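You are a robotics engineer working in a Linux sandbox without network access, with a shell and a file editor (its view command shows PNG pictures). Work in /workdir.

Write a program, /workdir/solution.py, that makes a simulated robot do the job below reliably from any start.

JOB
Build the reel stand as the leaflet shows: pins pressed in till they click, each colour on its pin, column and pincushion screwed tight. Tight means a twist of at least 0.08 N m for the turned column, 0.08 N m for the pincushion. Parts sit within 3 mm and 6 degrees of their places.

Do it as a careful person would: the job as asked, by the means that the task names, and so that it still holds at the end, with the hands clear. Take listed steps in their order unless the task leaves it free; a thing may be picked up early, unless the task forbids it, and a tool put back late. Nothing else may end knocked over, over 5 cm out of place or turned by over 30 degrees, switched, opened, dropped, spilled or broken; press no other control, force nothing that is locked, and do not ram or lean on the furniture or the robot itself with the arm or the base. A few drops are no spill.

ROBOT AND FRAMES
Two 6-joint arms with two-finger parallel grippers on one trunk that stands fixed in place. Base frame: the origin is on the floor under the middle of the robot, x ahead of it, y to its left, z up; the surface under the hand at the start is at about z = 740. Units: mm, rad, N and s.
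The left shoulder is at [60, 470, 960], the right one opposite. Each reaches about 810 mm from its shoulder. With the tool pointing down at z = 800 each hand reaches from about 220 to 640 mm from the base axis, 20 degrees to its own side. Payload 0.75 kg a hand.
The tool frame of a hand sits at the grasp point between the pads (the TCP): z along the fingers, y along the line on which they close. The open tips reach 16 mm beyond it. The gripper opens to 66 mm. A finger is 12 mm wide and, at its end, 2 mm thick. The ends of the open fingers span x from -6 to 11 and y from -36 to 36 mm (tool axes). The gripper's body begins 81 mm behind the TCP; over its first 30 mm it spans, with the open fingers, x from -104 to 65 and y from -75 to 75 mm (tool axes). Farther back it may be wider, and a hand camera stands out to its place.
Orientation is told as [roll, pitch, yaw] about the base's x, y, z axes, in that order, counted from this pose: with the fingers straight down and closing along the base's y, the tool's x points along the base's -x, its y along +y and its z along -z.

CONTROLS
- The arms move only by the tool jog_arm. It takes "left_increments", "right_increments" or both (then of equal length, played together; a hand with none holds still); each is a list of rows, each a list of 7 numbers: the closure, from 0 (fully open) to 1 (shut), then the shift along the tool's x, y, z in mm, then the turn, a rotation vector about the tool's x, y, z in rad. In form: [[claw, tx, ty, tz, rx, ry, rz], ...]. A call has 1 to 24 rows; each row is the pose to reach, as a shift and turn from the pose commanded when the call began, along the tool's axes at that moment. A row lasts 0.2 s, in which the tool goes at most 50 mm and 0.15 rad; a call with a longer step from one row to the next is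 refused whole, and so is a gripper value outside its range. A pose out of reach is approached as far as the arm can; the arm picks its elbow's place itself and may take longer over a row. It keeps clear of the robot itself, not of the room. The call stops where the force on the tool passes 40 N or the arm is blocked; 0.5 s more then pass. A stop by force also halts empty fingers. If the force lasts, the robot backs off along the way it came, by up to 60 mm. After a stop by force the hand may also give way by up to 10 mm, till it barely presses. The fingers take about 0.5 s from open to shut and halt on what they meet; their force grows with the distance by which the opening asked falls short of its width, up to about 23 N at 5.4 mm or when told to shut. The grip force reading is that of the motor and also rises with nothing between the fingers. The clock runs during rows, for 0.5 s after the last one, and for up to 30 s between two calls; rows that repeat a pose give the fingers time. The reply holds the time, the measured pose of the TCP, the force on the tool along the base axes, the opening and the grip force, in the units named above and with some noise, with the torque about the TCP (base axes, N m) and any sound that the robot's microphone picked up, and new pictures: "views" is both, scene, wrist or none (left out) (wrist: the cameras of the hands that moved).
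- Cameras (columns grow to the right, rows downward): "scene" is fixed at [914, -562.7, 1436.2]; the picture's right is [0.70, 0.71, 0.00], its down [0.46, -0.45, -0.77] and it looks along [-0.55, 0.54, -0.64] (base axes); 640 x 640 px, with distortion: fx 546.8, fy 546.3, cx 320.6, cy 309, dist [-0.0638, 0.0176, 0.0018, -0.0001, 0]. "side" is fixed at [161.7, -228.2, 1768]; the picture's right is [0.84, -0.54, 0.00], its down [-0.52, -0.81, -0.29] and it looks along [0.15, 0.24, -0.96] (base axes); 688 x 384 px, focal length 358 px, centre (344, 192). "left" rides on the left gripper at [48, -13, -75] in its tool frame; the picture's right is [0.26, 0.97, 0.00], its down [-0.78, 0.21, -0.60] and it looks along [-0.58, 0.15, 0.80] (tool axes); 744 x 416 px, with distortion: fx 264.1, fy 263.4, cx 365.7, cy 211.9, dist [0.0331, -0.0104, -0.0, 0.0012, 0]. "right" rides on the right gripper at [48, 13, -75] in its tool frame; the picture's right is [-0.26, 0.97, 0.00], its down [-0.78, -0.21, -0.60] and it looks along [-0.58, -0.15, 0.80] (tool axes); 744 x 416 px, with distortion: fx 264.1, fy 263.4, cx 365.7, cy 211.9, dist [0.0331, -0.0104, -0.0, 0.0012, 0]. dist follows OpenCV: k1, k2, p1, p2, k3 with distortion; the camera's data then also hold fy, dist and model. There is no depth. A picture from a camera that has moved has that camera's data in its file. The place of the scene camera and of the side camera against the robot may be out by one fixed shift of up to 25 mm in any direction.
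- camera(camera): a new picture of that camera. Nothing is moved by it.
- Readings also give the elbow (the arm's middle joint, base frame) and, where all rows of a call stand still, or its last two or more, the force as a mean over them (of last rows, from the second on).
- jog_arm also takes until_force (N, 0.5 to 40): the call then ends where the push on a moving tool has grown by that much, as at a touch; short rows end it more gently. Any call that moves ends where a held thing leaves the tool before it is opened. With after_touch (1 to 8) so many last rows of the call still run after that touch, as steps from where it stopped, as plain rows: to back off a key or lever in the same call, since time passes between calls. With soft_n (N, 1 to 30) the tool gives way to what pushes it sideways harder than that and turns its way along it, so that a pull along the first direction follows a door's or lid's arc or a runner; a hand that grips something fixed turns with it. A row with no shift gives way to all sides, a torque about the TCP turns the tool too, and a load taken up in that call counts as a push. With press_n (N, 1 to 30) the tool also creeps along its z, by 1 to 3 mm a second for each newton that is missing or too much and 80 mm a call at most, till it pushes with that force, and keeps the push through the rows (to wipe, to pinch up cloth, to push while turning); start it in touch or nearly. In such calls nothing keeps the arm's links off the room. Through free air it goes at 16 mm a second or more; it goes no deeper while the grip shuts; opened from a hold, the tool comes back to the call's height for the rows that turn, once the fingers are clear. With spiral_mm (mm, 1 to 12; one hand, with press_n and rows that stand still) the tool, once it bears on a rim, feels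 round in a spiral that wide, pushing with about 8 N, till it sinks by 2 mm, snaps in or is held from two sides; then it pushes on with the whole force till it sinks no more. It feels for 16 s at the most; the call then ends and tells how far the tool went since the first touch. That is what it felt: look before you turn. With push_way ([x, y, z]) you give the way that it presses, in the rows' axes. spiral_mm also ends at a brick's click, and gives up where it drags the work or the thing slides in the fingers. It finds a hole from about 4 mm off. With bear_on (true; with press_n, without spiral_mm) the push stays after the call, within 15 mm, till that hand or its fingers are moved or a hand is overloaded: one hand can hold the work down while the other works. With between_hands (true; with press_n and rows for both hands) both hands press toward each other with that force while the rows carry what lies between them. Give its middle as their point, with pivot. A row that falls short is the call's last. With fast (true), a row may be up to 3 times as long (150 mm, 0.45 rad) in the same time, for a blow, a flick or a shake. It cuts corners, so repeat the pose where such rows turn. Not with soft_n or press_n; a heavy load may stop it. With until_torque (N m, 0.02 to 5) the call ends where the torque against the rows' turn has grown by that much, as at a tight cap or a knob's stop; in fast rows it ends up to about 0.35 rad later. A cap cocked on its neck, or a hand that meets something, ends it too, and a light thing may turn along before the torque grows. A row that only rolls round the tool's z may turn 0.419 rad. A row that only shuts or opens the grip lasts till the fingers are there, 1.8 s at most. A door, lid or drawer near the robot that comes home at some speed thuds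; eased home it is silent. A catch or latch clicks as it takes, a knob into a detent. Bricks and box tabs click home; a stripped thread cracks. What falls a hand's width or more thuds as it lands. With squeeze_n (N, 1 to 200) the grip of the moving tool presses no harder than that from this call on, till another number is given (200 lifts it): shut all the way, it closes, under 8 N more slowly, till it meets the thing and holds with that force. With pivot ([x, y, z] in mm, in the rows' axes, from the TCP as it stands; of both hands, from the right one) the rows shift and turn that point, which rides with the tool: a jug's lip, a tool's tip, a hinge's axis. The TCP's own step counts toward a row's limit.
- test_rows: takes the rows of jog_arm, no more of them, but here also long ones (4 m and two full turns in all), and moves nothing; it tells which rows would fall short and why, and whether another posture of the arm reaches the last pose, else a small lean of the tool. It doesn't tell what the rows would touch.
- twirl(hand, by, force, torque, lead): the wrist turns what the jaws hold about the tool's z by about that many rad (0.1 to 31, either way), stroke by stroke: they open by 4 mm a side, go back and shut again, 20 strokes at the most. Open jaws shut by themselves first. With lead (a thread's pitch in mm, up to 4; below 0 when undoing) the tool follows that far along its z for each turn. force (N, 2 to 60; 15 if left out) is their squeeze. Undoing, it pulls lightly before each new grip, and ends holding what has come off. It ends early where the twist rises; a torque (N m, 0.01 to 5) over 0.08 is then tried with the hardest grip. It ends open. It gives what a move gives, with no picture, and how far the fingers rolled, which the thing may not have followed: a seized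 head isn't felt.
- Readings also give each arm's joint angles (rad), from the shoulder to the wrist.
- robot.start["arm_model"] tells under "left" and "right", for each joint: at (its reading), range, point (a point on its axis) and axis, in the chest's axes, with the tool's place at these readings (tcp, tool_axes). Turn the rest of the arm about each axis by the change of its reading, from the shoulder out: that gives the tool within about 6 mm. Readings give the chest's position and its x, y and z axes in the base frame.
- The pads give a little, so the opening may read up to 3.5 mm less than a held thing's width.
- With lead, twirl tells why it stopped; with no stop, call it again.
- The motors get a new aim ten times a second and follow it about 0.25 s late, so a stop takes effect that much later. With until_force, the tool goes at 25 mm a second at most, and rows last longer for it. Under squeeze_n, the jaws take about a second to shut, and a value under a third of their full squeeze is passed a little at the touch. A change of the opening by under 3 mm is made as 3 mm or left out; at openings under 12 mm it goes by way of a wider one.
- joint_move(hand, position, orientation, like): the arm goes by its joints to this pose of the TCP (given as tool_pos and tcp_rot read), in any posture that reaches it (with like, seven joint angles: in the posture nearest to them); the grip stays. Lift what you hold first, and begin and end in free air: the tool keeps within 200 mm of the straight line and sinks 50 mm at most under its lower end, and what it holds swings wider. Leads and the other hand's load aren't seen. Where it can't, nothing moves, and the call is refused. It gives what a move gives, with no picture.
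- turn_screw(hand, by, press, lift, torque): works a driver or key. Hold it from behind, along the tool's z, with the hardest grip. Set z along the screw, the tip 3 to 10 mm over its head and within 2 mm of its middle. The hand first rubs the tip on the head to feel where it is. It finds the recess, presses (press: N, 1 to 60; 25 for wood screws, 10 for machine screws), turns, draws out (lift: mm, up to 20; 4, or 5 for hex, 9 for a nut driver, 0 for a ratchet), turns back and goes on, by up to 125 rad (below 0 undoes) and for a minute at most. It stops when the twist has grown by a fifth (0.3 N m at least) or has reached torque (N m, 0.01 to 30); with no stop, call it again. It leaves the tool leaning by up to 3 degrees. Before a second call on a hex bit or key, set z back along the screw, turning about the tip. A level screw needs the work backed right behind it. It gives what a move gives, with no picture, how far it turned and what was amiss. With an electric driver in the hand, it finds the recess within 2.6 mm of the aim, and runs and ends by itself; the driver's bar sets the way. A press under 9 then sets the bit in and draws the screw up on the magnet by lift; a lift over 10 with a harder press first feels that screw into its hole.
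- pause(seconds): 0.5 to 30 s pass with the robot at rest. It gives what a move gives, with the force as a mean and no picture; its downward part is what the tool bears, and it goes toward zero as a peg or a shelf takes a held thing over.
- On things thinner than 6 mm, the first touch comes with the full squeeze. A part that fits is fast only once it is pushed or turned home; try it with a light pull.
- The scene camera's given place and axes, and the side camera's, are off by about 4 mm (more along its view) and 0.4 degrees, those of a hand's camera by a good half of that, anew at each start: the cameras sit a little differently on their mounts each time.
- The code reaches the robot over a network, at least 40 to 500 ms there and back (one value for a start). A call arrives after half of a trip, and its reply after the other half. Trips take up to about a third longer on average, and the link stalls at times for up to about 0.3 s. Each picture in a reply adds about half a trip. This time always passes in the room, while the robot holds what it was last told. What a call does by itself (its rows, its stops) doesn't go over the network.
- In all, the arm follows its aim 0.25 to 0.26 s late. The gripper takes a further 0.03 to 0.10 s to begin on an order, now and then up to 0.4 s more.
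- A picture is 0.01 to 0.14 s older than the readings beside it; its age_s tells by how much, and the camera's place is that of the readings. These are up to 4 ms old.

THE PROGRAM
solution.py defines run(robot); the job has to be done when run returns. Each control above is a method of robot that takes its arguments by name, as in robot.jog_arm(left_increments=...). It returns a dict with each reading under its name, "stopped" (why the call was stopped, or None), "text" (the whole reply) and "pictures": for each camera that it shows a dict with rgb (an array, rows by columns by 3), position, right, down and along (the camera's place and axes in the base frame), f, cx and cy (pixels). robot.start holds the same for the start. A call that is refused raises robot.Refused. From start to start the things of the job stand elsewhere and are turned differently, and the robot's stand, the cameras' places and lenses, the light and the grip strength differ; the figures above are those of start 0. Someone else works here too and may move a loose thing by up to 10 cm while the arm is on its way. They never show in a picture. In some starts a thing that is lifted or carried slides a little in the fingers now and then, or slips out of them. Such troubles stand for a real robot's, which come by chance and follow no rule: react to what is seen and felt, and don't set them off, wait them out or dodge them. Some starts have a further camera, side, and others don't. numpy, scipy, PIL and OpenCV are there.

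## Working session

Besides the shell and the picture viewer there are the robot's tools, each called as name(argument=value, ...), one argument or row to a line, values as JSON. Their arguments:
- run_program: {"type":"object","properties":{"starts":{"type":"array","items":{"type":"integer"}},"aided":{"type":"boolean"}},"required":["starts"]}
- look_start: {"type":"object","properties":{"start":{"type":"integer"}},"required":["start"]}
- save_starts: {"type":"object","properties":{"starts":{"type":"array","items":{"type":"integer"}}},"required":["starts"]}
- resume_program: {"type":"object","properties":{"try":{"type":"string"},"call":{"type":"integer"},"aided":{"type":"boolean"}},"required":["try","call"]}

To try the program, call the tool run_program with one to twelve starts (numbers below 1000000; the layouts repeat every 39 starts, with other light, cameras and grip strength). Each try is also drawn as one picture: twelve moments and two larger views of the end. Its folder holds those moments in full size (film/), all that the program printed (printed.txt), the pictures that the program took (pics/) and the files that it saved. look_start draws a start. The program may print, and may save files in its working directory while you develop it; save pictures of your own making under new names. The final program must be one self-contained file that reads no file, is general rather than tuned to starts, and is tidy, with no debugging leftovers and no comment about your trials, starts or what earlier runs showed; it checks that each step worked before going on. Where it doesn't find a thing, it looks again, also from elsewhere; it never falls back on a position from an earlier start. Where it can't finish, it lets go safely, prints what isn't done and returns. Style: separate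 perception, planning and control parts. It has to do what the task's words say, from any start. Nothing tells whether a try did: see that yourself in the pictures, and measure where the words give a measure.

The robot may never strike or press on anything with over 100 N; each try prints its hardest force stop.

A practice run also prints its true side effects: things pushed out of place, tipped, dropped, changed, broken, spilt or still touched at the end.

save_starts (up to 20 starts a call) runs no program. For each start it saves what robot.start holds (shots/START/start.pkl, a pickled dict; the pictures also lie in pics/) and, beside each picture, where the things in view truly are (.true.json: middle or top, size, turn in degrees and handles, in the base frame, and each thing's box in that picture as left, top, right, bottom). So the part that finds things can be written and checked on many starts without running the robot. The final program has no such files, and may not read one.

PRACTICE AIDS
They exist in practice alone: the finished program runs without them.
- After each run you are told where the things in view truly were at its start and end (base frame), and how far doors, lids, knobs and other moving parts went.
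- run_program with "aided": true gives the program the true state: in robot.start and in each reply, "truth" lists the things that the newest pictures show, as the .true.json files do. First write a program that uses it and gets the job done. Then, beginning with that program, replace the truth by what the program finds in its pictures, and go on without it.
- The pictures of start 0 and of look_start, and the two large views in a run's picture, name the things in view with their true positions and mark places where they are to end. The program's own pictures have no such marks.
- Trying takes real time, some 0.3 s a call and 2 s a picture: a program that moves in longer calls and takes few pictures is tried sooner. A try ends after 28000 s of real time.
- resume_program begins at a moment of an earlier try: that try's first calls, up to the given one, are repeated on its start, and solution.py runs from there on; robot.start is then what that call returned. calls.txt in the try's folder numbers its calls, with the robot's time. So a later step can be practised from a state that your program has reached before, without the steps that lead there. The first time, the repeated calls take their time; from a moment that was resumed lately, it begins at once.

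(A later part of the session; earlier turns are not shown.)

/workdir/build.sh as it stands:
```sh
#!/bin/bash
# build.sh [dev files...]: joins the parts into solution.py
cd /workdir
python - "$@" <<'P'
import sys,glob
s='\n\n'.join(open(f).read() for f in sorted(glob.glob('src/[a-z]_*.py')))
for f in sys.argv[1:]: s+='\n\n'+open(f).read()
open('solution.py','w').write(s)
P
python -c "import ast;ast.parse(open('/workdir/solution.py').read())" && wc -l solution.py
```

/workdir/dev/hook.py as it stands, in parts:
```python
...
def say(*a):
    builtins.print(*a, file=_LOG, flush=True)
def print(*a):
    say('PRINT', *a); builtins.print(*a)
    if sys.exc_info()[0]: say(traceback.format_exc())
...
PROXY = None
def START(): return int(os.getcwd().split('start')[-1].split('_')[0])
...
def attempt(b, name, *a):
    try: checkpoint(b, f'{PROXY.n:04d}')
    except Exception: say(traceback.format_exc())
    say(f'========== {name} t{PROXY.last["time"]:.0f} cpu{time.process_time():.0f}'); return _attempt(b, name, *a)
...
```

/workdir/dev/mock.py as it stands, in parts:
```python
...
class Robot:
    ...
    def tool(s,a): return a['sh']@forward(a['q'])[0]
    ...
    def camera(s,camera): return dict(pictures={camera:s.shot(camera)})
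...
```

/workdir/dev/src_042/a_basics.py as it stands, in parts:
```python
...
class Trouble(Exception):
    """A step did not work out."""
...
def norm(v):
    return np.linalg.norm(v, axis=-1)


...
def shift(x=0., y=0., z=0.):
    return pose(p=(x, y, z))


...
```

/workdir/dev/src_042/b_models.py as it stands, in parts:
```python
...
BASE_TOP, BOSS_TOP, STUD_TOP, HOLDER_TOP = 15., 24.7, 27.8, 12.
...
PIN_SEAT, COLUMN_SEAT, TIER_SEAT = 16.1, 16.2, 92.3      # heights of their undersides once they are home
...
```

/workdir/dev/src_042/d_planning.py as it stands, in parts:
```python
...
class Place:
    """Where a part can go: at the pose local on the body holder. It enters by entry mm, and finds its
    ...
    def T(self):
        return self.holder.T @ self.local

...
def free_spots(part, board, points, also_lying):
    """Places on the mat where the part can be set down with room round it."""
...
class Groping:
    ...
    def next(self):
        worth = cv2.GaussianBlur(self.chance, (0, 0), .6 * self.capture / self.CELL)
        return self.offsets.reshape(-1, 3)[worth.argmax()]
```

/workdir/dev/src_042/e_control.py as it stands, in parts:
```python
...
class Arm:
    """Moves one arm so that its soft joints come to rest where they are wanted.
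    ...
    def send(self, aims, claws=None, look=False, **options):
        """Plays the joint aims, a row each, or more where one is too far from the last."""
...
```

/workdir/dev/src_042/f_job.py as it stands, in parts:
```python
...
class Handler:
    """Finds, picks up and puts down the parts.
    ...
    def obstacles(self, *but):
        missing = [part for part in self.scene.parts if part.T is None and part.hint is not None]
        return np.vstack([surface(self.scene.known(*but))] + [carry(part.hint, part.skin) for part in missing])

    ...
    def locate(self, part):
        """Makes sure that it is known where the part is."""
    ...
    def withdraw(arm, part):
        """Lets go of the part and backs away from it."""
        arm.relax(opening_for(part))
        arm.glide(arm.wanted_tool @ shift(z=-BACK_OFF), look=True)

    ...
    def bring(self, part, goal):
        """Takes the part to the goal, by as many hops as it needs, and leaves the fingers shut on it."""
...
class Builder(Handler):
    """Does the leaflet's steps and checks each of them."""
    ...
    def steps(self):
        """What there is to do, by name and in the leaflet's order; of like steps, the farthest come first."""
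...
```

```bash
cd /workdir && sed -n 410,794p src/c_perception.py
```

```text
            S = H @ self.cov @ H.T
            gain = np.linalg.solve(S, H @ self.cov).T
            self.x = start + gain @ (twist_between(expected, camera) + H @ (self.x - start))
        self.cov = self.cov - .95 * gain @ (S - camera_cov) @ gain.T


def likeness(picture, others, part, slack=0.):
    """How much better the picture is explained with the part than without: in pixels, and as a share
    of the most that could be expected. The part may first slide by up to slack mm to where that is
    most. None where it is mostly out of sight."""
    uv, scale = picture.project(carry(part.T, part.skin)), norm(part.middle - picture.eye) / picture.f
    if picture.shows(uv).mean() < .35:
        return None
    step = max(1., np.ptp(uv, axis=0).max() / 40)
    n, rim = int(slack / scale / step), 5
    uv = picture.grid(step, uv.min(0) - (n + rim) * step, uv.max(0) + (n + rim + 1) * step)
    (_, who, with_part), (_, behind, without) = picture.render(others + [part], uv), picture.render(others, uv)
    shown, seen, without = picture.shows(uv), hue(picture.sample(uv)), hue(without)
    covered, middle = np.uint8(who == len(others)), np.pad(np.ones(np.subtract(who.shape, 2 * n), bool), n)
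    inside = np.nonzero(covered & middle)
    around = np.nonzero((cv2.dilate(covered, np.ones((9, 9))) > cv2.dilate(covered, np.ones((5, 5)))) & middle)
    if shown[inside].sum() < 12:
        return None
    offsets = np.unique(np.linspace(-n, n, 13).round().astype(int))
    slides, with_part = np.array(list(itertools.product(offsets, offsets))), hue(with_part[inside])
    k = inside[0] + slides[:, 1:], inside[1] + slides[:, :1]
    unexplained = np.where(behind < 0, COLOUR_CAP / 2, colour_gap(seen, without))
    gains = ((unexplained[k] - colour_gap(seen[k], with_part)) * shown[k]).sum(1)
    best = gains.argmax()
    ray = picture.rays(picture.project(part.middle) + slides[best] * step)
    if n and ray[2] < -.3:
        part.T = shift(*(picture.eye + ray * (part.middle - picture.eye)[2] / ray[2] - part.middle)) @ part.T
    most = (np.maximum(colour_gap(without[k][best], with_part), .08) * shown[k][best]).sum()
    k = around[0] + slides[best, 1], around[1] + slides[best, 0]
    spilt = (colour_gap(seen[k], np.median(with_part, axis=0)) < unexplained[k] - .05) & shown[k]
    alone = np.clip(1.6 - 2.2 * spilt.sum() / max(shown[k].sum(), 1), 0, 1)
    return alone * gains[best] * step ** 2 / COLOUR_CAP, alone * gains[best] / max(most, 1.)


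def colour_match(part, picture, others):
    """At every other pixel: the models' depth, and how much more it looks like the part than like them."""
    seen, (depth, behind, known) = hue(picture.rgb[::2, ::2]), picture.render(others, picture.grid(2))
    lathe, known = part.solids[0], np.float32(hue(known))
    areas = norm(lathe.steps) * (lathe.profile[:-1, 0] + lathe.profile[1:, 0]) * (1.2 + lathe.normals[:, 1])
    paint = hue(.9 * np.array(max(lathe.colours, key=lambda colour: areas[(lathe.colours == colour).all(1)].sum())))
    unexplained = np.where(behind < 0, COLOUR_CAP / 2, colour_gap(seen, known))
    if part.shiny:
        paint = known * (.35, .35, 0) + np.maximum(seen, known) * (0, 0, 1)
        unexplained *= 2 * (norm(cv2.morphologyEx(known, cv2.MORPH_GRADIENT, np.ones((3, 3)))) < .1) * (behind == 0)
    match = np.clip(unexplained - (1 + part.shiny) * colour_gap(seen, paint), 0, COLOUR_CAP)
    return np.float32(np.minimum(depth, 1e4)), np.float32(match)


def colour_spots(part, pictures, others, count):
    """The places on the table that stand out by the part's main colour, as (score, spot), the best first.
    A shiny part stands out only by what looks upward."""
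    standing = [part.height - 1] if part.shiny else np.array([.25, .5, .75]) * min(part.height, 80)
    layers = [standing] + ([[part.radius + 2]] if part.can_lie else [])
    radius = 6. if part.shiny else max(part.radius, 5)
    floor = plane(np.arange(-270, 260, 2), np.arange(-600, 600, 2), 0)
    floor[..., 2] = floor_at(floor)
    x, y = np.mgrid[-45:46, -45:46] * 2
    ring = np.abs(np.hypot(x, y) - 1.3 * radius - 16) < 5
    rings = [ring & (a * x + b * y > np.abs(b * x + a * y)) for a, b in ((1, 0), (-1, 0), (0, 1), (0, -1))]
    kernels = [np.hypot(x, y) < .85 * radius] + (rings if part.shiny else [ring])
    disc, *rings = (np.float32(kernel / kernel.sum()) for kernel in kernels)
    total, weights = np.zeros((2, len(layers)) + floor.shape[:2])
    for picture in pictures:
        depth, match = colour_match(part, picture, others)
        for i, heights in enumerate(layers):
            gain = shown = 0
            for height in heights:
                uv, far = picture.project(floor + UP * height), norm(floor + UP * height - picture.eye)
                free = picture.shows(uv) & (picture.sample(uv).max(2) > 30) & (picture.sample(uv / 2, depth) > far - 15)
                share = np.float32(free) / len(heights)
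                gain, shown = gain + picture.sample(uv / 2, match) * share / COLOUR_CAP, shown + share
            weight = cv2.filter2D(shown, -1, disc) ** 2 * picture.f / far
            around = np.max([cv2.filter2D(gain, -1, ring) for ring in rings], axis=0)
            total[i] += weight * (cv2.filter2D(gain, -1, disc) - 2 * around)
            weights[i] += weight
    off_mat = np.maximum(np.maximum(MAT_X[0] - floor[..., 0], floor[..., 0] - MAT_X[1]), abs(floor[..., 1]) - MAT_Y[1])
    score, spots = (total / (weights + .6)).max(0) * np.interp(off_mat, (35, 70), (1, .5)), []
    for other in others:
        if isinstance(other, Part):
            score[norm((floor - other.middle)[..., :2]) < other.radius + radius] = 0
    while len(spots) < count and score.max() > .04:
        spots.append((score.max(), floor.reshape(-1, 3)[score.argmax()] * (1, 1, 0)))
        score[norm((floor - spots[-1][1])[..., :2]) < radius + 15] = 0
    return spots


def resting_poses(part, spot):
    """The ways in which the part could rest with its middle over spot, as (pose, covariance)."""
    floor, half = float(floor_at(spot)), UP * part.height / 2
    edges = [(spot[0] - MAT_X[0], (-1, 0, 0)), (MAT_X[1] - spot[0], (1, 0, 0)),
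             (spot[1] - MAT_Y[0], (0, -1, 0)), (MAT_Y[1] - spot[1], (0, 1, 0))]
    inside, outward = min(edges)
    near_edge = abs(inside) < part.radius + 10
    stands = [(EYE, level, spread((5, 5, .3), (.004, .004, .3))) for level in
              ((0., -MAT_THICKNESS) if near_edge else (floor,))]
    if near_edge:
        lean = np.arctan(1.3 * MAT_THICKNESS / (2 * part.radius))
        stands.append((rot(np.cross(UP, outward) * lean), part.radius * np.sin(lean) - MAT_THICKNESS,
                       spread((5, 5, 1.5), (.1, .1, .3), pivot=half)))
    for R, level, cov in stands:
        yield pose(R, spot * (1, 1, 0) - R @ half * (1, 1, 0) + UP * level), cov
    if part.can_lie:
        for yaw in np.arange(0, np.pi if part.two_way else 2 * np.pi, np.pi / 8):
            R = rot(UP * yaw) @ rot((0, np.pi / 2, 0))
            cov = spread((5, 5, .4), (.01, .04, .25), rot(UP * yaw), R @ half)
            yield pose(R, spot * (1, 1, 0) - R @ half + UP * (floor + part.radius)), cov


def misfit(part):
    """How far the part is from resting on the mat or the table, in mm."""
    skin = carry(part.T, part.skin)
    sunk, afloat = (floor_at(skin, -2) - skin[:, 2]).max(), (skin[:, 2] - floor_at(skin, 2)).min()
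    overhanging = part.T[2, 2] > .998 and part.T[2, 3] > floor_at(part.middle, 2) + 3
    return max(sunk, afloat, 6. * overhanging)


def best_turn(picture, part, others):
    """A keyed part's pose, turned about its axis to where the picture shows its pegs: their colours tell
    where they stand, and their outlines which is which."""
    start, bare, scores = part.T, Body(part.name, part.solids[:1], part.T), 0
    turns = np.array([start @ spin(angle) for angle in np.radians(np.arange(0, 360, 2))])
    for peg in part.solids[1:]:
        axis = peg.at + np.outer(np.linspace(peg.profile[0, 1] + 3, peg.profile[-1, 1] - 1, 8), UP)
        points = axis @ turns[:, :3, :3].transpose(0, 2, 1) + turns[:, None, :3, 3]
        uv = picture.project(points)
        depth, _, behind = picture.render(others + [bare], uv)
        seen, shown = hue(picture.sample(uv)), picture.shows(uv) & (depth > norm(points - picture.eye) - 2)
        scores += ((colour_gap(seen, hue(behind)) - colour_gap(seen, hue(.85 * peg.colours[0]))) * shown).sum(1)
    trials = []
    for i in (scores.argmax() + np.arange(4) * len(turns) // 4) % len(turns):
        part.T = turns[i]
        result = fit(picture, others + [part], free={part: spread(.1, (.001, .001, .05))}, wanted=[part], reaches=(3,))
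        trials.append(((result.qualities[part] - .35) * result.counts[part] + 5 * scores[i], part.T))
    part.T = start
    return max(trials, key=lambda trial: trial[0])[1]


def settle(part, picture, others, spot, witnesses=()):
    """The resting pose near spot that explains the picture best, and further pictures too, as
    (share, pose, covariance)."""
    near = [body for body in others if not isinstance(body, Part) or norm(body.middle - spot) < 160]

    def fitted(picture, T, cov, reaches):
        part.T = T
        return fit(picture, near + [part], free={part: cov}, wanted=[part], reaches=reaches).qualities[part], part.T

    def refined(T, cov):
        if part.keyed:
            fitted(picture, T, cov, (12, 6))
            T = best_turn(picture, part, near)
        quality, T = fitted(picture, T, cov, (6, 4, 2.5))
        pixels, share = likeness(picture, near, part) or (0, 0)
        odds = np.exp(-(misfit(part) / 6) ** 2) * (1 if T[2, 2] > .7 else .8)
        votes = [quality, quality] + [fitted(other, T, spread(2, .03), (3,))[0] for other in witnesses]
        return odds * max(pixels, 0) ** .5 * (.1 + np.mean(votes)), (share + quality) / 2, T, cov

    ranked = []
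    for part.T, cov in resting_poses(part, spot):
        seen = likeness(picture, near, part, 14)
        if seen:
            ranked.append((seen[0] + 1e6 * (part.T[2, 2] > .7), part.T, cov))
    results = [refined(T, cov) for _, T, cov in sorted(ranked, key=lambda entry: -entry[0])[:7]]
    if part.shiny:
        results += [refined(part.flipped(T), cov) for _, _, T, cov in results if T[2, 2] < .7]
    return max(results, key=lambda result: result[0])[1:] if results else (0., None, None)


def brass_share(picture, pin, others):
    """How much of a pin's length in sight looks like brass, which mirrors anything but blue; else None."""
    points = carry(pin.T, np.outer(np.linspace(.3, .95, 14) * pin.height, UP))
    shown = picture.open_to(points, others)
    return (hue(picture.sample(picture.project(points)[None])[0])[shown, 1] < -.35).mean() if shown.sum() > 3 else None


def support(picture, part, others):
    """How well the picture's colours bear a part out at its pose, up to 1; None if it is out of sight.
    On the stand a shiny part mirrors the wood round it, so there its outline counts as well."""
    if part.slim:
        share = brass_share(picture, part, others)
        return share and .8 * share
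    T, outline = part.T, 0
    if part.shiny and T[2, 3] > BOSS_TOP:
        play = spread((.5, .5, .2), .01)
        outline = fit(picture, others + [part], free={part: play}, wanted=[part], reaches=(3,)).qualities[part] - .1
        part.T = T
    seen = picture.open_to(carry(T, part.skin[::5]), others).mean() > .6 and likeness(picture, others, part, 7)
    part.T = T
    return np.clip(seen[1] + outline, -.3, .8) if seen else None


def agreement(part, pictures, others):
    """How well the pictures that show its place bear the part out there, as a mean share."""
    total, weights = 0., .3
    for picture in pictures:
        share, weight = support(picture, part, others), np.sqrt(picture.f / norm(part.middle - picture.eye))
        if share is not None:
            total, weights = total + weight * share, weights + weight
    return total / weights


def clearest(pictures, part, spot, others):
    """The picture that shows a part at this spot best, and up to two more that show it well."""
    around = spot + np.array([(a, b, c) for a in (-1, 1) for b in (-1, 1) for c in (0, 1)]) * part.radius
    clarity = {p: p.open_to(around, others).mean() ** 3 * p.f / norm(spot - p.eye) for p in pictures}
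    ranked = sorted(pictures, key=clarity.get, reverse=True)
    return ranked[:1] + [picture for picture in ranked[1:3] if clarity[picture] > .3]


def search(part, pictures, others, count=3):
    """Looks for a loose part anywhere in the pictures; gives the share and the pose at the best place."""
    best = (0., None)
    for score, spot in colour_spots(part, pictures, others, count):
        picture, *witnesses = clearest(pictures, part, spot, others)
        share, part.T, _ = settle(part, picture, others, spot, witnesses)
        if part.T is not None:
            share = (share + agreement(part, pictures, others) + 2 * score) / 4
            best = max(best, (share, part.T), key=lambda result: result[0])
        if best[0] > .36:
            break
    return best


def refit(picture, bodies, part, guesses, margin):
    """Moves the part to the best of the guesses, given as (pose, covariance), if that fits the picture's
    edges better than its present pose by the margin; tells whether it did."""
    def trial(T, cov, reaches):
        part.T = T
        result = fit(picture, bodies, free={part: cov}, wanted=[part], reaches=reaches)
        return result.qualities[part], result.counts[part], part.T

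    start = part.T
    quality, count, _ = trial(start, spread((.1, .1, .3), .003), (2.5,))
    trials = [trial(T, cov, (4, 2.5)) for T, cov in guesses]
    best, T = max(((q * min(1, n / (.6 * count + 1)), T) for q, n, T in trials), key=lambda result: result[0])
    part.T = T if best > quality + margin else start
    return best > quality + margin


def track_load(picture, bodies, load, touched):
    """Moves a held part to where the picture shows it, if it has clearly slid down in the fingers. What a
    shiny part mirrors is easily taken for its edges, so it takes more to tell."""
    pad, across = carry(picture.fingers.T, PAD), picture.fingers.T[:3, 1]
    down = unit(across * across[2] - UP)
    play = spread((.1, .1, 1.5), .003, np.c_[np.cross(across, down), across, down], pad - load.T[:3, 3])
    guesses = [(shift(*slide * down) @ load.T, play) for slide in np.arange(-3, load.height - load.grip_height + 12, 3)]
    refit(picture, bodies + [picture.fingers], load, guesses, .22 if load.shiny else .18 if touched else .12)


def track_pin(picture, pin, touched):
    """Moves a held pin to where the picture shows it. It may have slid along itself and, if it has touched
    something, swayed between the pads; its two ends tell the one from the other. Brass stands out by its
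    lack of blue, and from a hole by being lit."""
    pad, across = carry(picture.fingers.T, PAD), picture.fingers.T[:3, 1]
    slides, sways = (grid.reshape(-1, 1) for grid in
                     np.meshgrid(np.arange(-9, 24, .3), np.arange(-.75, .75, .015) if touched else 0.))
    turns = Rotation.from_rotvec(sways * across)
    tips, axes = pad + turns.apply(pin.T[:3, 3] - pad - slides * pin.T[:3, 2]), turns.apply(pin.T[:3, 2])
    upward = np.arctan2(*(picture.project(pin.middle) - picture.project(pin.T[:3, 3]))[::-1])
    red, green, blue = cv2.split(cv2.GaussianBlur(picture.rgb, (0, 0), .8))
    image = np.dstack([blue - .55 * green, red])

    def evidence(heights, radius, angles, lit=False):
        """How clearly brass ends on the outlines of balls on the pin's axis, at these angles from it."""
        centres = carry(inv(picture.T), tips[:, None] + axes[:, None] * np.reshape(heights, (-1, 1)))
        normals = np.c_[np.cos(upward + angles), np.sin(upward + angles)]
        rim = picture.pixels(centres) + normals * radius * picture.f / centres[..., 2:]
        core, inner, outer, beyond = (picture.sample(rim + out * normals, image).T for out in (-3.5, -1.3, 1.3, 2.5))
        step, brassy = outer[0] - inner[0], .5 - .5 * np.tanh((core[0] - 18) / 5)
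        brassy *= np.clip(4 * core[1] / np.maximum(beyond[1], 1) - 2, 0, 1) if lit else 1
        return (brassy * step / (np.abs(step) + 10)).mean(0)

    arc, sides = np.linspace(-1.2, 1.2, 9), np.pi * (np.arange(20) + .5)
    score = (evidence(2.7, 3, np.pi + arc, lit=True) + evidence(pin.height - 2.45, 2.6, arc) +
             2 * evidence(np.linspace(3, pin.height - 5, len(sides)), pin.radius, sides))
    change = np.hypot(slides / 2, sways / .08)[:, 0]
    best = (score - .2 * change ** 2 / (1 + change ** 2) - .01 * change).argmax()
    if change[best] > .42:
        pin.T = pose(turns[best].as_matrix() @ pin.T[:3, :3], tips[best])


def leanings(angle):
    """Rotations by this angle toward eight sides."""
    return [pose(rot((angle * np.cos(side), angle * np.sin(side), 0))) for side in np.arange(8) * np.pi / 4]


def askew(seat, entry):
    """The poses in which a part can hang askew on top of the peg over its seat."""
    return [seat @ shift(z=entry - 1) @ lean @ shift(z=-2) for lean in leanings(.25) + leanings(.45)]


def is_perched(picture, bodies, part, entry):
    """Whether a part that should be on its seat is clearly higher up; if so, it is moved there."""
    seat, play = part.T, spread((.5, .5, 1.2), (.08, .08, .01), pivot=UP * part.height / 2)
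    guesses = [shift(z=height) @ seat for height in np.arange(6, entry + 3, 3)] + askew(seat, entry)
    refit(picture, bodies, part, [(T, play) for T in guesses], .2)
    if (part.T - seat)[2, 3] < 5.5:
        part.T = seat
    return part.T is not seat


def find_lean(picture, bodies, pin):
    """Moves a pin that is loose in its hole to where it leans, if it clearly does."""
    refit(picture, bodies, pin, [(pin.T @ lean, spread((.05, .05, .3), .015)) for lean in leanings(.06)], .2)


class Scene:
    """All that is known of the things on the table. holders tells what each built-in part sits on."""
    BASE_PLAY = spread((.7, .7, .05), (.0005, .0005, .006))
    TIER_PLAY = spread((.25, .25, .1), (.002, .002, .02))

    def __init__(self):
        self.board, self.base, self.easel = make_board(), make_base(), make_easel()
        self.pins = [make_pin(f'pin {k + 1}') for k in range(len(HOLDERS))]
        self.reels = {colour: make_reel(colour) for colour in (*LARGE_REELS, *SMALL_REELS)}
        self.column, self.tier, self.thimble, self.cushion = make_column(), make_tier(), make_thimble(), make_cushion()
        self.parts = [*self.pins, self.tier, self.cushion, self.column, *self.reels.values(), self.thimble]
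        self.holders = {}

    def known(self, *but):
        bodies = [self.board, self.base, self.easel, *self.parts]
        return [body for body in bodies if body.T is not None and body not in but]

    @property
    def tier_turn(self):
        """How far the tier is turned from the base."""
        local = inv(self.base.T) @ self.tier.T
        return np.arctan2(local[1, 0], local[0, 0])

    @property
    def turntable(self):
        """The tier and all that it carries."""
        return [self.tier] + [part for part, holder in self.holders.items() if holder is self.tier]

    def turn_tier(self, angle):
        """Notes that the tier sits on the column at this turn."""
        motion = self.base.T @ shift(z=TIER_SEAT) @ spin(angle) @ inv(self.tier.T)
        for body in self.turntable:
            body.T = motion @ body.T

    def find_turn(self, picture):
        """The tier turns at a touch: tries it at other turns too, and keeps one that fits clearly better."""
        start, changes, trials = self.tier_turn, [0, -.11, .11, -.22, .22], []
        if self.turntable == [self.tier]:
            changes.append(twist_between(self.tier.T, best_turn(picture, self.tier, self.known(self.tier)))[5])
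        for change in changes:
            self.turn_tier(start + change)
            result = fit(picture, self.known() + [picture.fingers], free={self.tier: spread(.1, (.001, .001, .05))},
                         wanted=self.turntable, reaches=(6, 3), holders=self.holders)
            score = (result.quality - .35) * sum(result.counts.values())
            trials.append((score - 15, self.tier_turn) if change else (score, start))
        self.turn_tier(max(trials)[1])

    def see(self, arm, free=None):
        """Takes in the hand's newest picture: corrects the arm's calibration, the stand and the free
        parts (a dict of covariances). Gives the picture and the fit."""
        picture, calibration = Picture(arm.reply['pictures'][arm.name]), arm.calibration
        picture.T, cov = calibration.predict(arm.q)
        riders = [make_fingers(arm.opening + (1.2 if arm.claw == 1 else 0), arm.tool)]
        if arm.load:
            arm.load.T = arm.tool @ arm.in_hand
            riders.append(arm.load)
        picture.hide(riders[0])
        free = {self.base: self.BASE_PLAY, **(free or {})}
        if self.tier in self.holders:
            self.turn_tier(self.tier_turn)
            free.setdefault(self.tier, self.TIER_PLAY)
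        landmarks = [self.board, *free, *(part for part in self.holders if part not in (self.thimble, self.cushion))]
        doubt = np.sqrt(np.trace(cov[3:, 3:]))
        if doubt > .035:
            orient(picture, [self.board, self.base], cov, min(2 * doubt, .2))
        picture.balance(self.known())
        result = fit(picture, self.known() + riders[:1], cov, free, riders, landmarks, holders=self.holders)
        if result.quality > .3:
            calibration.correct(arm.q, picture.T, result.camera_cov)
        for body in free:
            body.cov = result.covs[body]
        picture.fingers = riders[0]
        if self.tier in self.holders and result.counts[self.tier] > 10:
            self.find_turn(picture)
        return picture, result
```

```bash
cd /workdir && grep -h -B3 -A1 "left the tool" runs/010_start0/dev.log runs/017_start47/dev.log runs/017_start56/dev.log runs/021_start199/dev.log | cut -c1-170; grep -H "slipped\|left the tool" runs/*/printed.txt | cut -c1-160
```

```text
seen miss [0.77 0.24 9.59] F [1.4, -0.88, 8.24] open 4.8 23.4
F14 miss [0.7  1.69 9.98] F [-0.15, 0.47, 13.17] open 4.8 23.2
F18 miss [-5.8  11.52 -3.92] F [-0.1, 0.4, 12.69] open 4.8 22.7
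#30 jog_arm stopped in row 3 (left hand): the held thing left the tool; the commanded pose is now the measured one ['stopped in row 3 (left hand): the held thing left the
F22 miss [-18.03  27.35 -35.33] F [1.97, -2.05, 8.44] open 0.0 16.5
--
seen miss [-0.23  0.27  0.17] F [0.37, -0.31, 7.73] open 4.8 23.3
F14 miss [-1.9   2.24 -1.54] F [1.1, -1.66, 11.46] open 4.8 22.9
F18 miss [-3.01  3.96 -3.71] F [2.56, -2.95, 12.77] open 4.8 22.8
#53 jog_arm stopped in row 3 (left hand): the held thing left the tool; the commanded pose is now the measured one ['stopped in row 3 (left hand): the held thing left the
F22 miss [-21.4   23.42 -45.7 ] F [3.62, -4.11, 9.56] open 0.0 18.3
--
#102 see r q0.64 n281 tool[0.1 0.  0.2] base[-0.6  0.5] | upper tier q0.61 n255 d[-0.1 -0.1 -0.1] [ 0.  -0.   0.1] z0.4 err[ 0.2 -0.6  0.2] tilt 0/0 yaw -153/117
#103 see r q0.46 n243 tool[-0. -0.  0.] base[-0.6  0.5] | upper tier q0.39 n215 d[-0.4  0.   0.2] [-0.6  0.  -1.3] z0.5 err[ 0.7 -0.3  0.3] tilt 0/0 yaw -151/123
#104 t362 r err[-1.1 -0.4 -1.9] F[ 5  3 -3] open19.6
#105 jog_arm !!! stopped in row 7 (right hand): the held thing left the tool; the commanded pose is now the measured one None
PRINT upper tier: the right arm was stopped: stopped in row 7 (right hand): the held thing left the tool; the commanded pose is now the measured one
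Traceback (most recent call last):
--
    ~~~~~~~~~^^^^^^^^^^^^^^^^^^^^^^^^^^^^^^^^^^^^^^^^^^^^^^^^^^^^^^^^^^^^^^^^^^^^^^^^^^^^^
  File "solution.py", line 1411, in send
    raise Trouble(f'the {self.name} arm was stopped: {self.reply["stopped"]}')
<run_path>.Trouble: the right arm was stopped: stopped in row 7 (right hand): the held thing left the tool; the commanded pose is now the measured one

--
#338 see r q0.67 n402 tool[ 0.1 -0.2 -0.1] base[-0.9 -0.8] | pincushion q0.30 n175 d[ 0.1  0.1 -0.4] [-0. -0. -0.] z128.7 err[-1.7  1.6 -1.3] tilt 3/0 yaw -165/156
#339 t980 r err[ 0.  -0.9  0.2] F[0 0 3] open61.8
#339 see r q0.70 n410 tool[-0.2  0.1 -0.1] base[-0.8 -0.8] | pincushion q0.38 n183 d[ 0.2  0.1 -0.1] [-0.1 -0.1  0. ] z128.6 err[-1.5  1.8 -1.4] tilt 3/0 yaw -165/156
#341 jog_arm !!! stopped in row 14 (right hand): the held thing left the tool; the commanded pose is now the measured one None
PRINT pincushion: the right arm was stopped: stopped in row 14 (right hand): the held thing left the tool; the commanded pose is now the measured one
Traceback (most recent call last):
--
    ~~~~~~~~~^^^^^^^^^^^^^^^^^^^^^^^^^^^^^^^^^^^^^^^^^^^^^^^^^^^^^^^^^^^^^^^^^^^^^^^^^^^^^
  File "solution.py", line 1411, in send
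    raise Trouble(f'the {self.name} arm was stopped: {self.reply["stopped"]}')
<run_path>.Trouble: the right arm was stopped: stopped in row 14 (right hand): the held thing left the tool; the commanded pose is now the measured one

--
#345 see r q0.73 n377 tool[0.  0.3 0.4] base[-0.5 -0.3] | pincushion q0.38 n127 d[-0.2 -0.  -1.1] [ 0.1 -0.1  0. ] z127.5 err[-1.7  1.7 -2.5] tilt 3/0 yaw -165/161
#346 t999 r err[ 0.1  1.3 -0.2] F[1 0 2] open61.0
#346 see r q0.65 n392 tool[ 0.3 -0.3 -0.1] base[-0.7 -0.1] | pincushion q0.34 n183 d[-0.2 -0.   0.8] [ 0.  -0.2  0. ] z128.3 err[-2.   1.7 -1.7] tilt 3/0 yaw -165/161
#348 jog_arm !!! stopped in row 22 (right hand): the held thing left the tool; the commanded pose is now the measured one None
PRINT pincushion: the right arm was stopped: stopped in row 22 (right hand): the held thing left the tool; the commanded pose is now the measured one
Traceback (most recent call last):
--
    ~~~~~~~~~^^^^^^^^^^^^^^^^^^^^^^^^^^^^^^^^^^^^^^^^^^^^^^^^^^^^^^^^^^^^^^^^^^^^^^^^^^^^^
  File "solution.py", line 1411, in send
    raise Trouble(f'the {self.name} arm was stopped: {self.reply["stopped"]}')
<run_path>.Trouble: the right arm was stopped: stopped in row 22 (right hand): the held thing left the tool; the commanded pose is now the measured one

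--
#353 t1021 r err[0.4 1.2 1.7] F[0 0 2] open61.5
#353 see r q0.50 n388 tool[-0.3 -0.4  0.2] base[0.7 0.3] | pincushion q0.09 n182 d[ 0.1 -0.1  0.6] [0.1 0.1 0. ] z130.1 err[ 2.4  1.1 -2.9] tilt 3/2 yaw -164/156
support pincushion 0.39
#355 jog_arm !!! stopped in row 14 (right hand): the held thing left the tool; the commanded pose is now the measured one None
PRINT pincushion: the right arm was stopped: stopped in row 14 (right hand): the held thing left the tool; the commanded pose is now the measured one
Traceback (most recent call last):
--
    ~~~~~~~~~^^^^^^^^^^^^^^^^^^^^^^^^^^^^^^^^^^^^^^^^^^^^^^^^^^^^^^^^^^^^^^^^^^^^^^^^^^^^^
  File "solution.py", line 1411, in send
    raise Trouble(f'the {self.name} arm was stopped: {self.reply["stopped"]}')
<run_path>.Trouble: the right arm was stopped: stopped in row 14 (right hand): the held thing left the tool; the commanded pose is now the measured one

--
#381 see r q0.65 n291 tool[-0.1  0.2  0.1] base[-0.6 -0.2] | upper tier q0.59 n247 d[-0.1 -0.1 -0.1] [-0.   0.1 -0. ] z0.4 err[ 0.3 -0.   0.2] tilt 0/0 yaw 178/88
#382 see r q0.40 n277 tool[-0.1 -0.2 -0.4] base[-0.6 -0.2] | upper tier q0.29 n234 d[0.1 0.  0. ] [ 0.2 -0.3 -0.1] z0.5 err[-0.2 -0.6  0.3] tilt 0/0 yaw 178/82
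#383 t993 pick r err[-2.7 -0.8 -2.9] F[ 0  1 -3] open19.5
#384 jog_arm !!! stopped in row 7 (right hand): the held thing left the tool; the commanded pose is now the measured one None
PRINT upper tier: the right arm was stopped: stopped in row 7 (right hand): the held thing left the tool; the commanded pose is now the measured one
Traceback (most recent call last):
--
    ~~~~~~~~~^^^^^^^^^^^^^^^^^^^^^^^^^^^^^^^^^^^^^^^^^^^^^^^^^^^^^^^^^^^^^^^^^^^^^^^^^^^^^
  File "solution.py", line 1572, in send
    raise Trouble(f'the {self.name} arm was stopped: {self.reply["stopped"] or "out of reach"}')
<run_path>.Trouble: the right arm was stopped: stopped in row 7 (right hand): the held thing left the tool; the commanded pose is now the measured one

runs/017_start47/printed.txt:upper tier: the right arm was stopped: stopped in row 7 (right hand): the held thing left the tool; the commanded pose is now the m
runs/017_start56/printed.txt:pincushion: the right arm was stopped: stopped in row 14 (right hand): the held thing left the tool; the commanded pose is now the 
runs/017_start56/printed.txt:pincushion: the right arm was stopped: stopped in row 22 (right hand): the held thing left the tool; the commanded pose is now the 
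runs/017_start56/printed.txt:pincushion: the right arm was stopped: stopped in row 14 (right hand): the held thing left the tool; the commanded pose is now the 
runs/021_start199/printed.txt:upper tier: the right arm was stopped: stopped in row 7 (right hand): the held thing left the tool; the commanded pose is now the 
runs/035_start323/printed.txt:green reel: the left arm was stopped: stopped in row 11 (left hand): the held thing left the tool; the commanded pose is now the m
runs/035_start333/printed.txt:upper tier: the right arm was stopped: stopped in row 6 (right hand): the held thing left the tool; the commanded pose is now the 
```

```bash
cd /workdir && ls runs/035_start323 runs/035_start333 | head -30; cat runs/035_start323/printed.txt runs/035_start333/printed.txt | cut -c1-200; ls runs | grep 035 | tr '\n' ' '; grep -c REFIT runs/0{39,42}*/dev.log | tr '\n' ' '; grep -h "REFIT track_load" runs/0{39,42}*/dev.log | cut -c1-120 | head -30
```

```text
runs/035_start323:
calls.txt
film
film.png
pics
printed.txt
solution.py

runs/035_start333:
calls.txt
film
film.png
pics
printed.txt
solution.py
green reel: the left arm was stopped: stopped in row 11 (left hand): the held thing left the tool; the commanded pose is now the measured one
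The reel stand is built.
yellow reel: the yellow reel is nowhere to be seen
upper tier: the right arm was stopped: stopped in row 6 (right hand): the held thing left the tool; the commanded pose is now the measured one
The reel stand is built.
035_start322 035_start323 035_start324 035_start325 035_start326 035_start327 035_start328 035_start329 035_start330 035_start331 035_start332 035_start333 runs/039_start334/dev.log:1 runs/039_start335/dev.log:1 runs/039_start336/dev.log:0 runs/039_start337/dev.log:1 runs/039_start338/dev.log:0 runs/039_start339/dev.log:0 runs/039_start340/dev.log:2 runs/039_start341/dev.log:0 runs/039_start342/dev.log:1 runs/039_start343/dev.log:0 runs/039_start344/dev.log:1 runs/039_start345/dev.log:0 runs/042_start346/dev.log:0 runs/042_start347/dev.log:3 runs/042_start348/dev.log:0 runs/042_start349/dev.log:0 runs/042_start350/dev.log:0 runs/042_start351/dev.log:0 runs/042_start352/dev.log:0 runs/042_start353/dev.log:0 runs/042_start354/dev.log:2 runs/042_start355/dev.log:2 runs/042_start356/dev.log:0 runs/042_start357/dev.log:0 REFIT track_load thimble d[0.  0.  1.9] [ 0.  0. -0.] 
REFIT track_load green reel d[-0.5 -0.2  0.8] [-0.2  0.4 -0. ] 
REFIT track_load column d[ 0.1 -0.1 -1.2] [-0.  -0.1  0. ] 
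REFIT track_load red reel d[ 0.3 -0.2 -0.9] [-0.3 -0.4 -0. ] 
REFIT track_load pincushion d[-0.1 -0.1 -7.3] [ 0.  0. -0.] 
REFIT track_load orange reel d[ 0.1  0.  -1.6] [ 0.  -0.1 -0. ] 
REFIT track_load green reel d[ 0.   0.1 -3. ] [-0.  0. -0.] 
REFIT track_load green reel d[ 0.2  0.3 -0.8] [ 0.2 -0.2  0. ] 
REFIT track_load upper tier d[-0.  -0.1 -6.1] [-0.2 -0.  -0. ] 
REFIT track_load thimble d[-0.   0.   2.3] [ 0.  0. -0.] 
REFIT track_load green reel d[ 0.2 -0.1 -4.5] [-0.1 -0.1 -0. ] 
REFIT track_load pincushion d[-0.1 -0.1 -4.5] [0. 0. 0.] 
REFIT track_load column d[  0.6  -0.2 -14.5] [-0.1 -0.5  0. ] 
REFIT track_load red reel d[  0.3   0.3 -11.6] [ 0.3 -0.1  0. ] 
```

```bash
cd /workdir && grep -H "track_pin touched False" runs/0{38,39,42}*/dev.log | grep -v 'd\[ *-\?0\. *-\?0\. *-\?0\. *\]' | cut -c6-110 | head -40; cat dev/pinlog.py; cat dev/z1.py | head -40
```

```text
038_start198/dev.log:track_pin touched False d[-0.  -0.   0.9] 0.0 err[-0.6  0.1  1.7] tilt 0/0 yaw -15/-
038_start198/dev.log:track_pin touched False d[-0.  -0.   0.9] 0.0 err[1.4 0.5 0.6] tilt 0/3 yaw -45/-138
038_start198/dev.log:track_pin touched False d[-0.  -0.  -1.8] 0.0 err[ 0.7 -0.1 -2.1] tilt 0/3 yaw -45/-
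038_start221/dev.log:track_pin touched False d[-0.  -0.  -0.9] 0.0 err[0.  0.4 0.2] tilt 0/2 yaw 45/-45
038_start310/dev.log:track_pin touched False d[ 0.   0.  -1.2] 0.0 err[-0.2  0.3 -0.2] tilt 0/0 yaw -15/-
038_start318/dev.log:track_pin touched False d[-0.  -0.   1.2] 0.0 err[-0.1 -0.   0.6] tilt 0/1 yaw -0/-9
038_start318/dev.log:track_pin touched False d[ 0.  -0.  -1.2] 0.0 err[ 0.9  0.  -2.6] tilt 0/2 yaw -30/-
038_start327/dev.log:track_pin touched False d[ 0.  -0.   0.9] 0.0 err[-0.1 -0.1  1.4] tilt 0/1 yaw -45/-
038_start327/dev.log:track_pin touched False d[-0.   0.  -1.2] 0.0 err[-0.3  0.3 -0.8] tilt 1/1 yaw -105/
038_start328/dev.log:track_pin touched False d[-0.   0.  -0.9] 0.0 err[-0.4  0.  -0.6] tilt 1/1 yaw 45/-3
039_start335/dev.log:track_pin touched False d[-0.  -0.   1.5] 0.0 
039_start337/dev.log:track_pin touched False d[0.  0.  0.9] 0.0 
039_start341/dev.log:track_pin touched False d[ 0.  -0.   0.9] 0.0 
039_start342/dev.log:track_pin touched False d[-0.  -0.  -0.9] 0.0 
039_start342/dev.log:track_pin touched False d[-0.  -0.   1.2] 0.0 
039_start345/dev.log:track_pin touched False d[ 0.  -0.   1.5] 0.0 
042_start346/dev.log:track_pin touched False d[-0.   0.   0.9] 0.0 
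042_start347/dev.log:track_pin touched False d[ 0.  -0.   1.2] 0.0 
042_start349/dev.log:track_pin touched False d[ 0.  -0.   0.9] 0.0 
042_start350/dev.log:track_pin touched False d[-0.  -0.   1.5] 0.0 
042_start350/dev.log:track_pin touched False d[-0.   0.   1.5] 0.0 
042_start353/dev.log:track_pin touched False d[ 0.  -0.  -0.9] 0.0 
def pin_truth(where):
    ts = [t for t in PROXY.things if 'reel pin' in t['name']]
    if not ts or PROXY.origin is None: return ''
    t = min(ts, key=lambda t: norm((t['centre'] - PROXY.origin - where)[:2]))
    c = t['centre'] - PROXY.origin
    return f"PIN {c} rel{(c - np.r_[np.sign(c[:2]) * 45, 44.6]).round(1)} tilt {t['tilt']}"
_see2 = Scene.see
def see2(self, arm, free=None):
    r = _see2(self, arm, free)
    if not arm.load and norm(arm.tool[:2, 3]) < 120: say('   ', pin_truth(arm.tool[:3, 3] + 50 * arm.tool[:3, 2] * (arm.claw < 1)))
    return r
Scene.see = see2
_push = Arm.push
def push(self, force):
    _push(self, force)
    say(f'#{PROXY.n} push {force[2]:.0f} tips{carry(self.tool, FINGERTIPS).round(1)} F{np.round(self.reply[self.name + "_contact_force"]).astype(int)}')
Arm.push = push
traced(Arm, 'lower', lambda a, r, step: f'{r} tips{carry(a.tool, FINGERTIPS).round(1)} lag {a.lag:.1f}')
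traced(Arm, 'relax', lambda a, r, *o: f'pad{carry(a.tool, PAD).round(1)} open {a.opening}')
_plan_press = plan_press
def plan_press(top, *a):
    h = _plan_press(top, *a); say(f'PRESS {h.arm.name} top{top.round(1)} z{h.tool[:3, 2]} y{h.tool[:3, 1]} cost {h.cost:.1f}'); return h
exec(open('/workdir/dev/common.py').read())
src=open('/workdir/dev/hook.py').read(); PROXY=None
exec(src[src.index('def restore'):src.index('_attempt = Builder')])
np.set_printoptions(precision=2)
for path in ('037_start221/state/0072','037_start304/state/0178'):
    b=restore(f'/workdir/runs/{path}.pkl'); arm=b.busy; print(arm.in_hand, carry(arm.in_hand,UP*25))
    for place in b.empty_holes():
        s=Station(arm.load,place,[arm],b.obstacles(arm.load),.3,arm.in_hand); n=np.isfinite(s.cost).sum(); s.check()
        print(place.T[:3,3],n,np.isfinite(s.cost).sum(), clearance(s.tools[0,::4],20,b.obstacles(arm.load)), clearance(s.tools[0,::4],20,carry(place.let_go,arm.load.skin)))
    R=arm.in_hand[:3,:3]; print('ortho',np.abs(R@R.T-np.eye(3)).max()*1e6, [np.abs(T[:3,:3]@T[:3,:3].T-np.eye(3)).max()*1e6 for T in (arm.calibration.mount,b.scene.base.T)])
    s=Station(arm.load,b.empty_holes()[1],[arm],b.obstacles(arm.load),.3,arm.in_hand); print(s.joints[0,0,0,::3]); print(s.tools[0,0])
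```

```bash
cd /workdir && cat > dev/drop.py <<'EOF'

TIME_CAP = 620
CASES = globals().get('CASES') or {
    358: [('pincushion', 0), ('pin', 0)], 359: [('pincushion', .4), ('pin', 0)], 360: [('pincushion', .55), ('pin', .4)],
    361: [('thimble', .5), ('pin', .55)], 362: [('upper tier', .4), ('pin', .3)], 363: [('thimble', 0), ('pin', 0)],
    364: [('pincushion', 0), ('column', 0)], 365: [('upper tier', .55), ('column', .4)], 366: [('red reel', .5), ('column', .55)],
    367: [('pink reel', .5), ('column', 0)], 368: [('pincushion', .3), ('column', .3)], 369: [('blue reel', .4), ('pin', .5)]}
DROP = [None]
def let_slip(arm):
    part = arm.load; say(f'DROP {part.name} at {(arm.tool @ arm.in_hand)[:3, 3].round()}')
    claw = 1 - min(arm.opening + 7, 66) / 66
    arm.send([arm.aim] * 6, [claw] * 3 + [1.] * 3); DROP[0] = None
    raise Trouble('it slipped out')
_pick = Handler.pick
def pick(b, part, hop):
    _pick(b, part, hop)
    if DROP[0] == 0: let_slip(hop.arm)
Handler.pick = pick
_travel = Arm.travel
def travel(arm, corners, look=False):
    if not (DROP[0] and arm.load): return _travel(arm, corners, look)
    pts = [arm.q, *corners]; dense = np.vstack([np.linspace(p, q, 12) for p, q in zip(pts, pts[1:])])
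    s = np.r_[0, np.cumsum([norm(arm.calibration.tool(a)[:3, 3] - arm.calibration.tool(c)[:3, 3]) for a, c in zip(dense, dense[1:])])]
    k = np.searchsorted(s, DROP[0] * s[-1]); _travel(arm, [corners[0], dense[k]] if k > 12 else [dense[k]]); let_slip(arm)
Arm.travel = travel
def tell(b, name):
    PROXY.camera(camera='scene')
    for t in PROXY.things:
        if name.split()[-1] in t['name'].split(): say('TRUTH', t['name'], (t['centre'] - PROXY.origin).round(), 'tilt', t['tilt'], 'yaw', round(t['yaw']))
def experiment(robot):
    b = Builder(robot); steps = b.steps(); worked = True
    for name in list(steps)[:2]: b.attempt(name, steps[name], False)
    for kind, when in CASES[START()]:
        DROP[0] = when; part = next((p for p in b.scene.parts if p.name == kind), None)
        def spare():
            b.locate(part)
            if DROP[0] is not None: return b.bring(part, b.goals[part])
            spots = free_spots(part, b.scene.board, b.obstacles(part), False)
            spot = min(spots, key=lambda p: norm(p.T[:3, 3] - (-100, np.sign(part.T[1, 3]) * 200, 0)))
            b.withdraw(b.bring(part, spot).arm, part)
        step = steps['pin for the blue reel'] if kind == 'pin' else partial(b.set_in, part, Place(b.scene.base, shift(z=COLUMN_SEAT), STUD_TOP - COLUMN_SEAT, 1.2, screwed=True)) if kind == 'column' else spare
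        for k in range(4):
            worked = b.attempt(kind, step, not worked)
            if k == 0 or worked: tell(b, kind)
            if worked: break
        say('RESULT', kind, when, worked, k); builtins.print('RESULT', kind, when, worked, k)
EOF
./build.sh dev/hook.py dev/drop.py
```

```text
2621 solution.py
```

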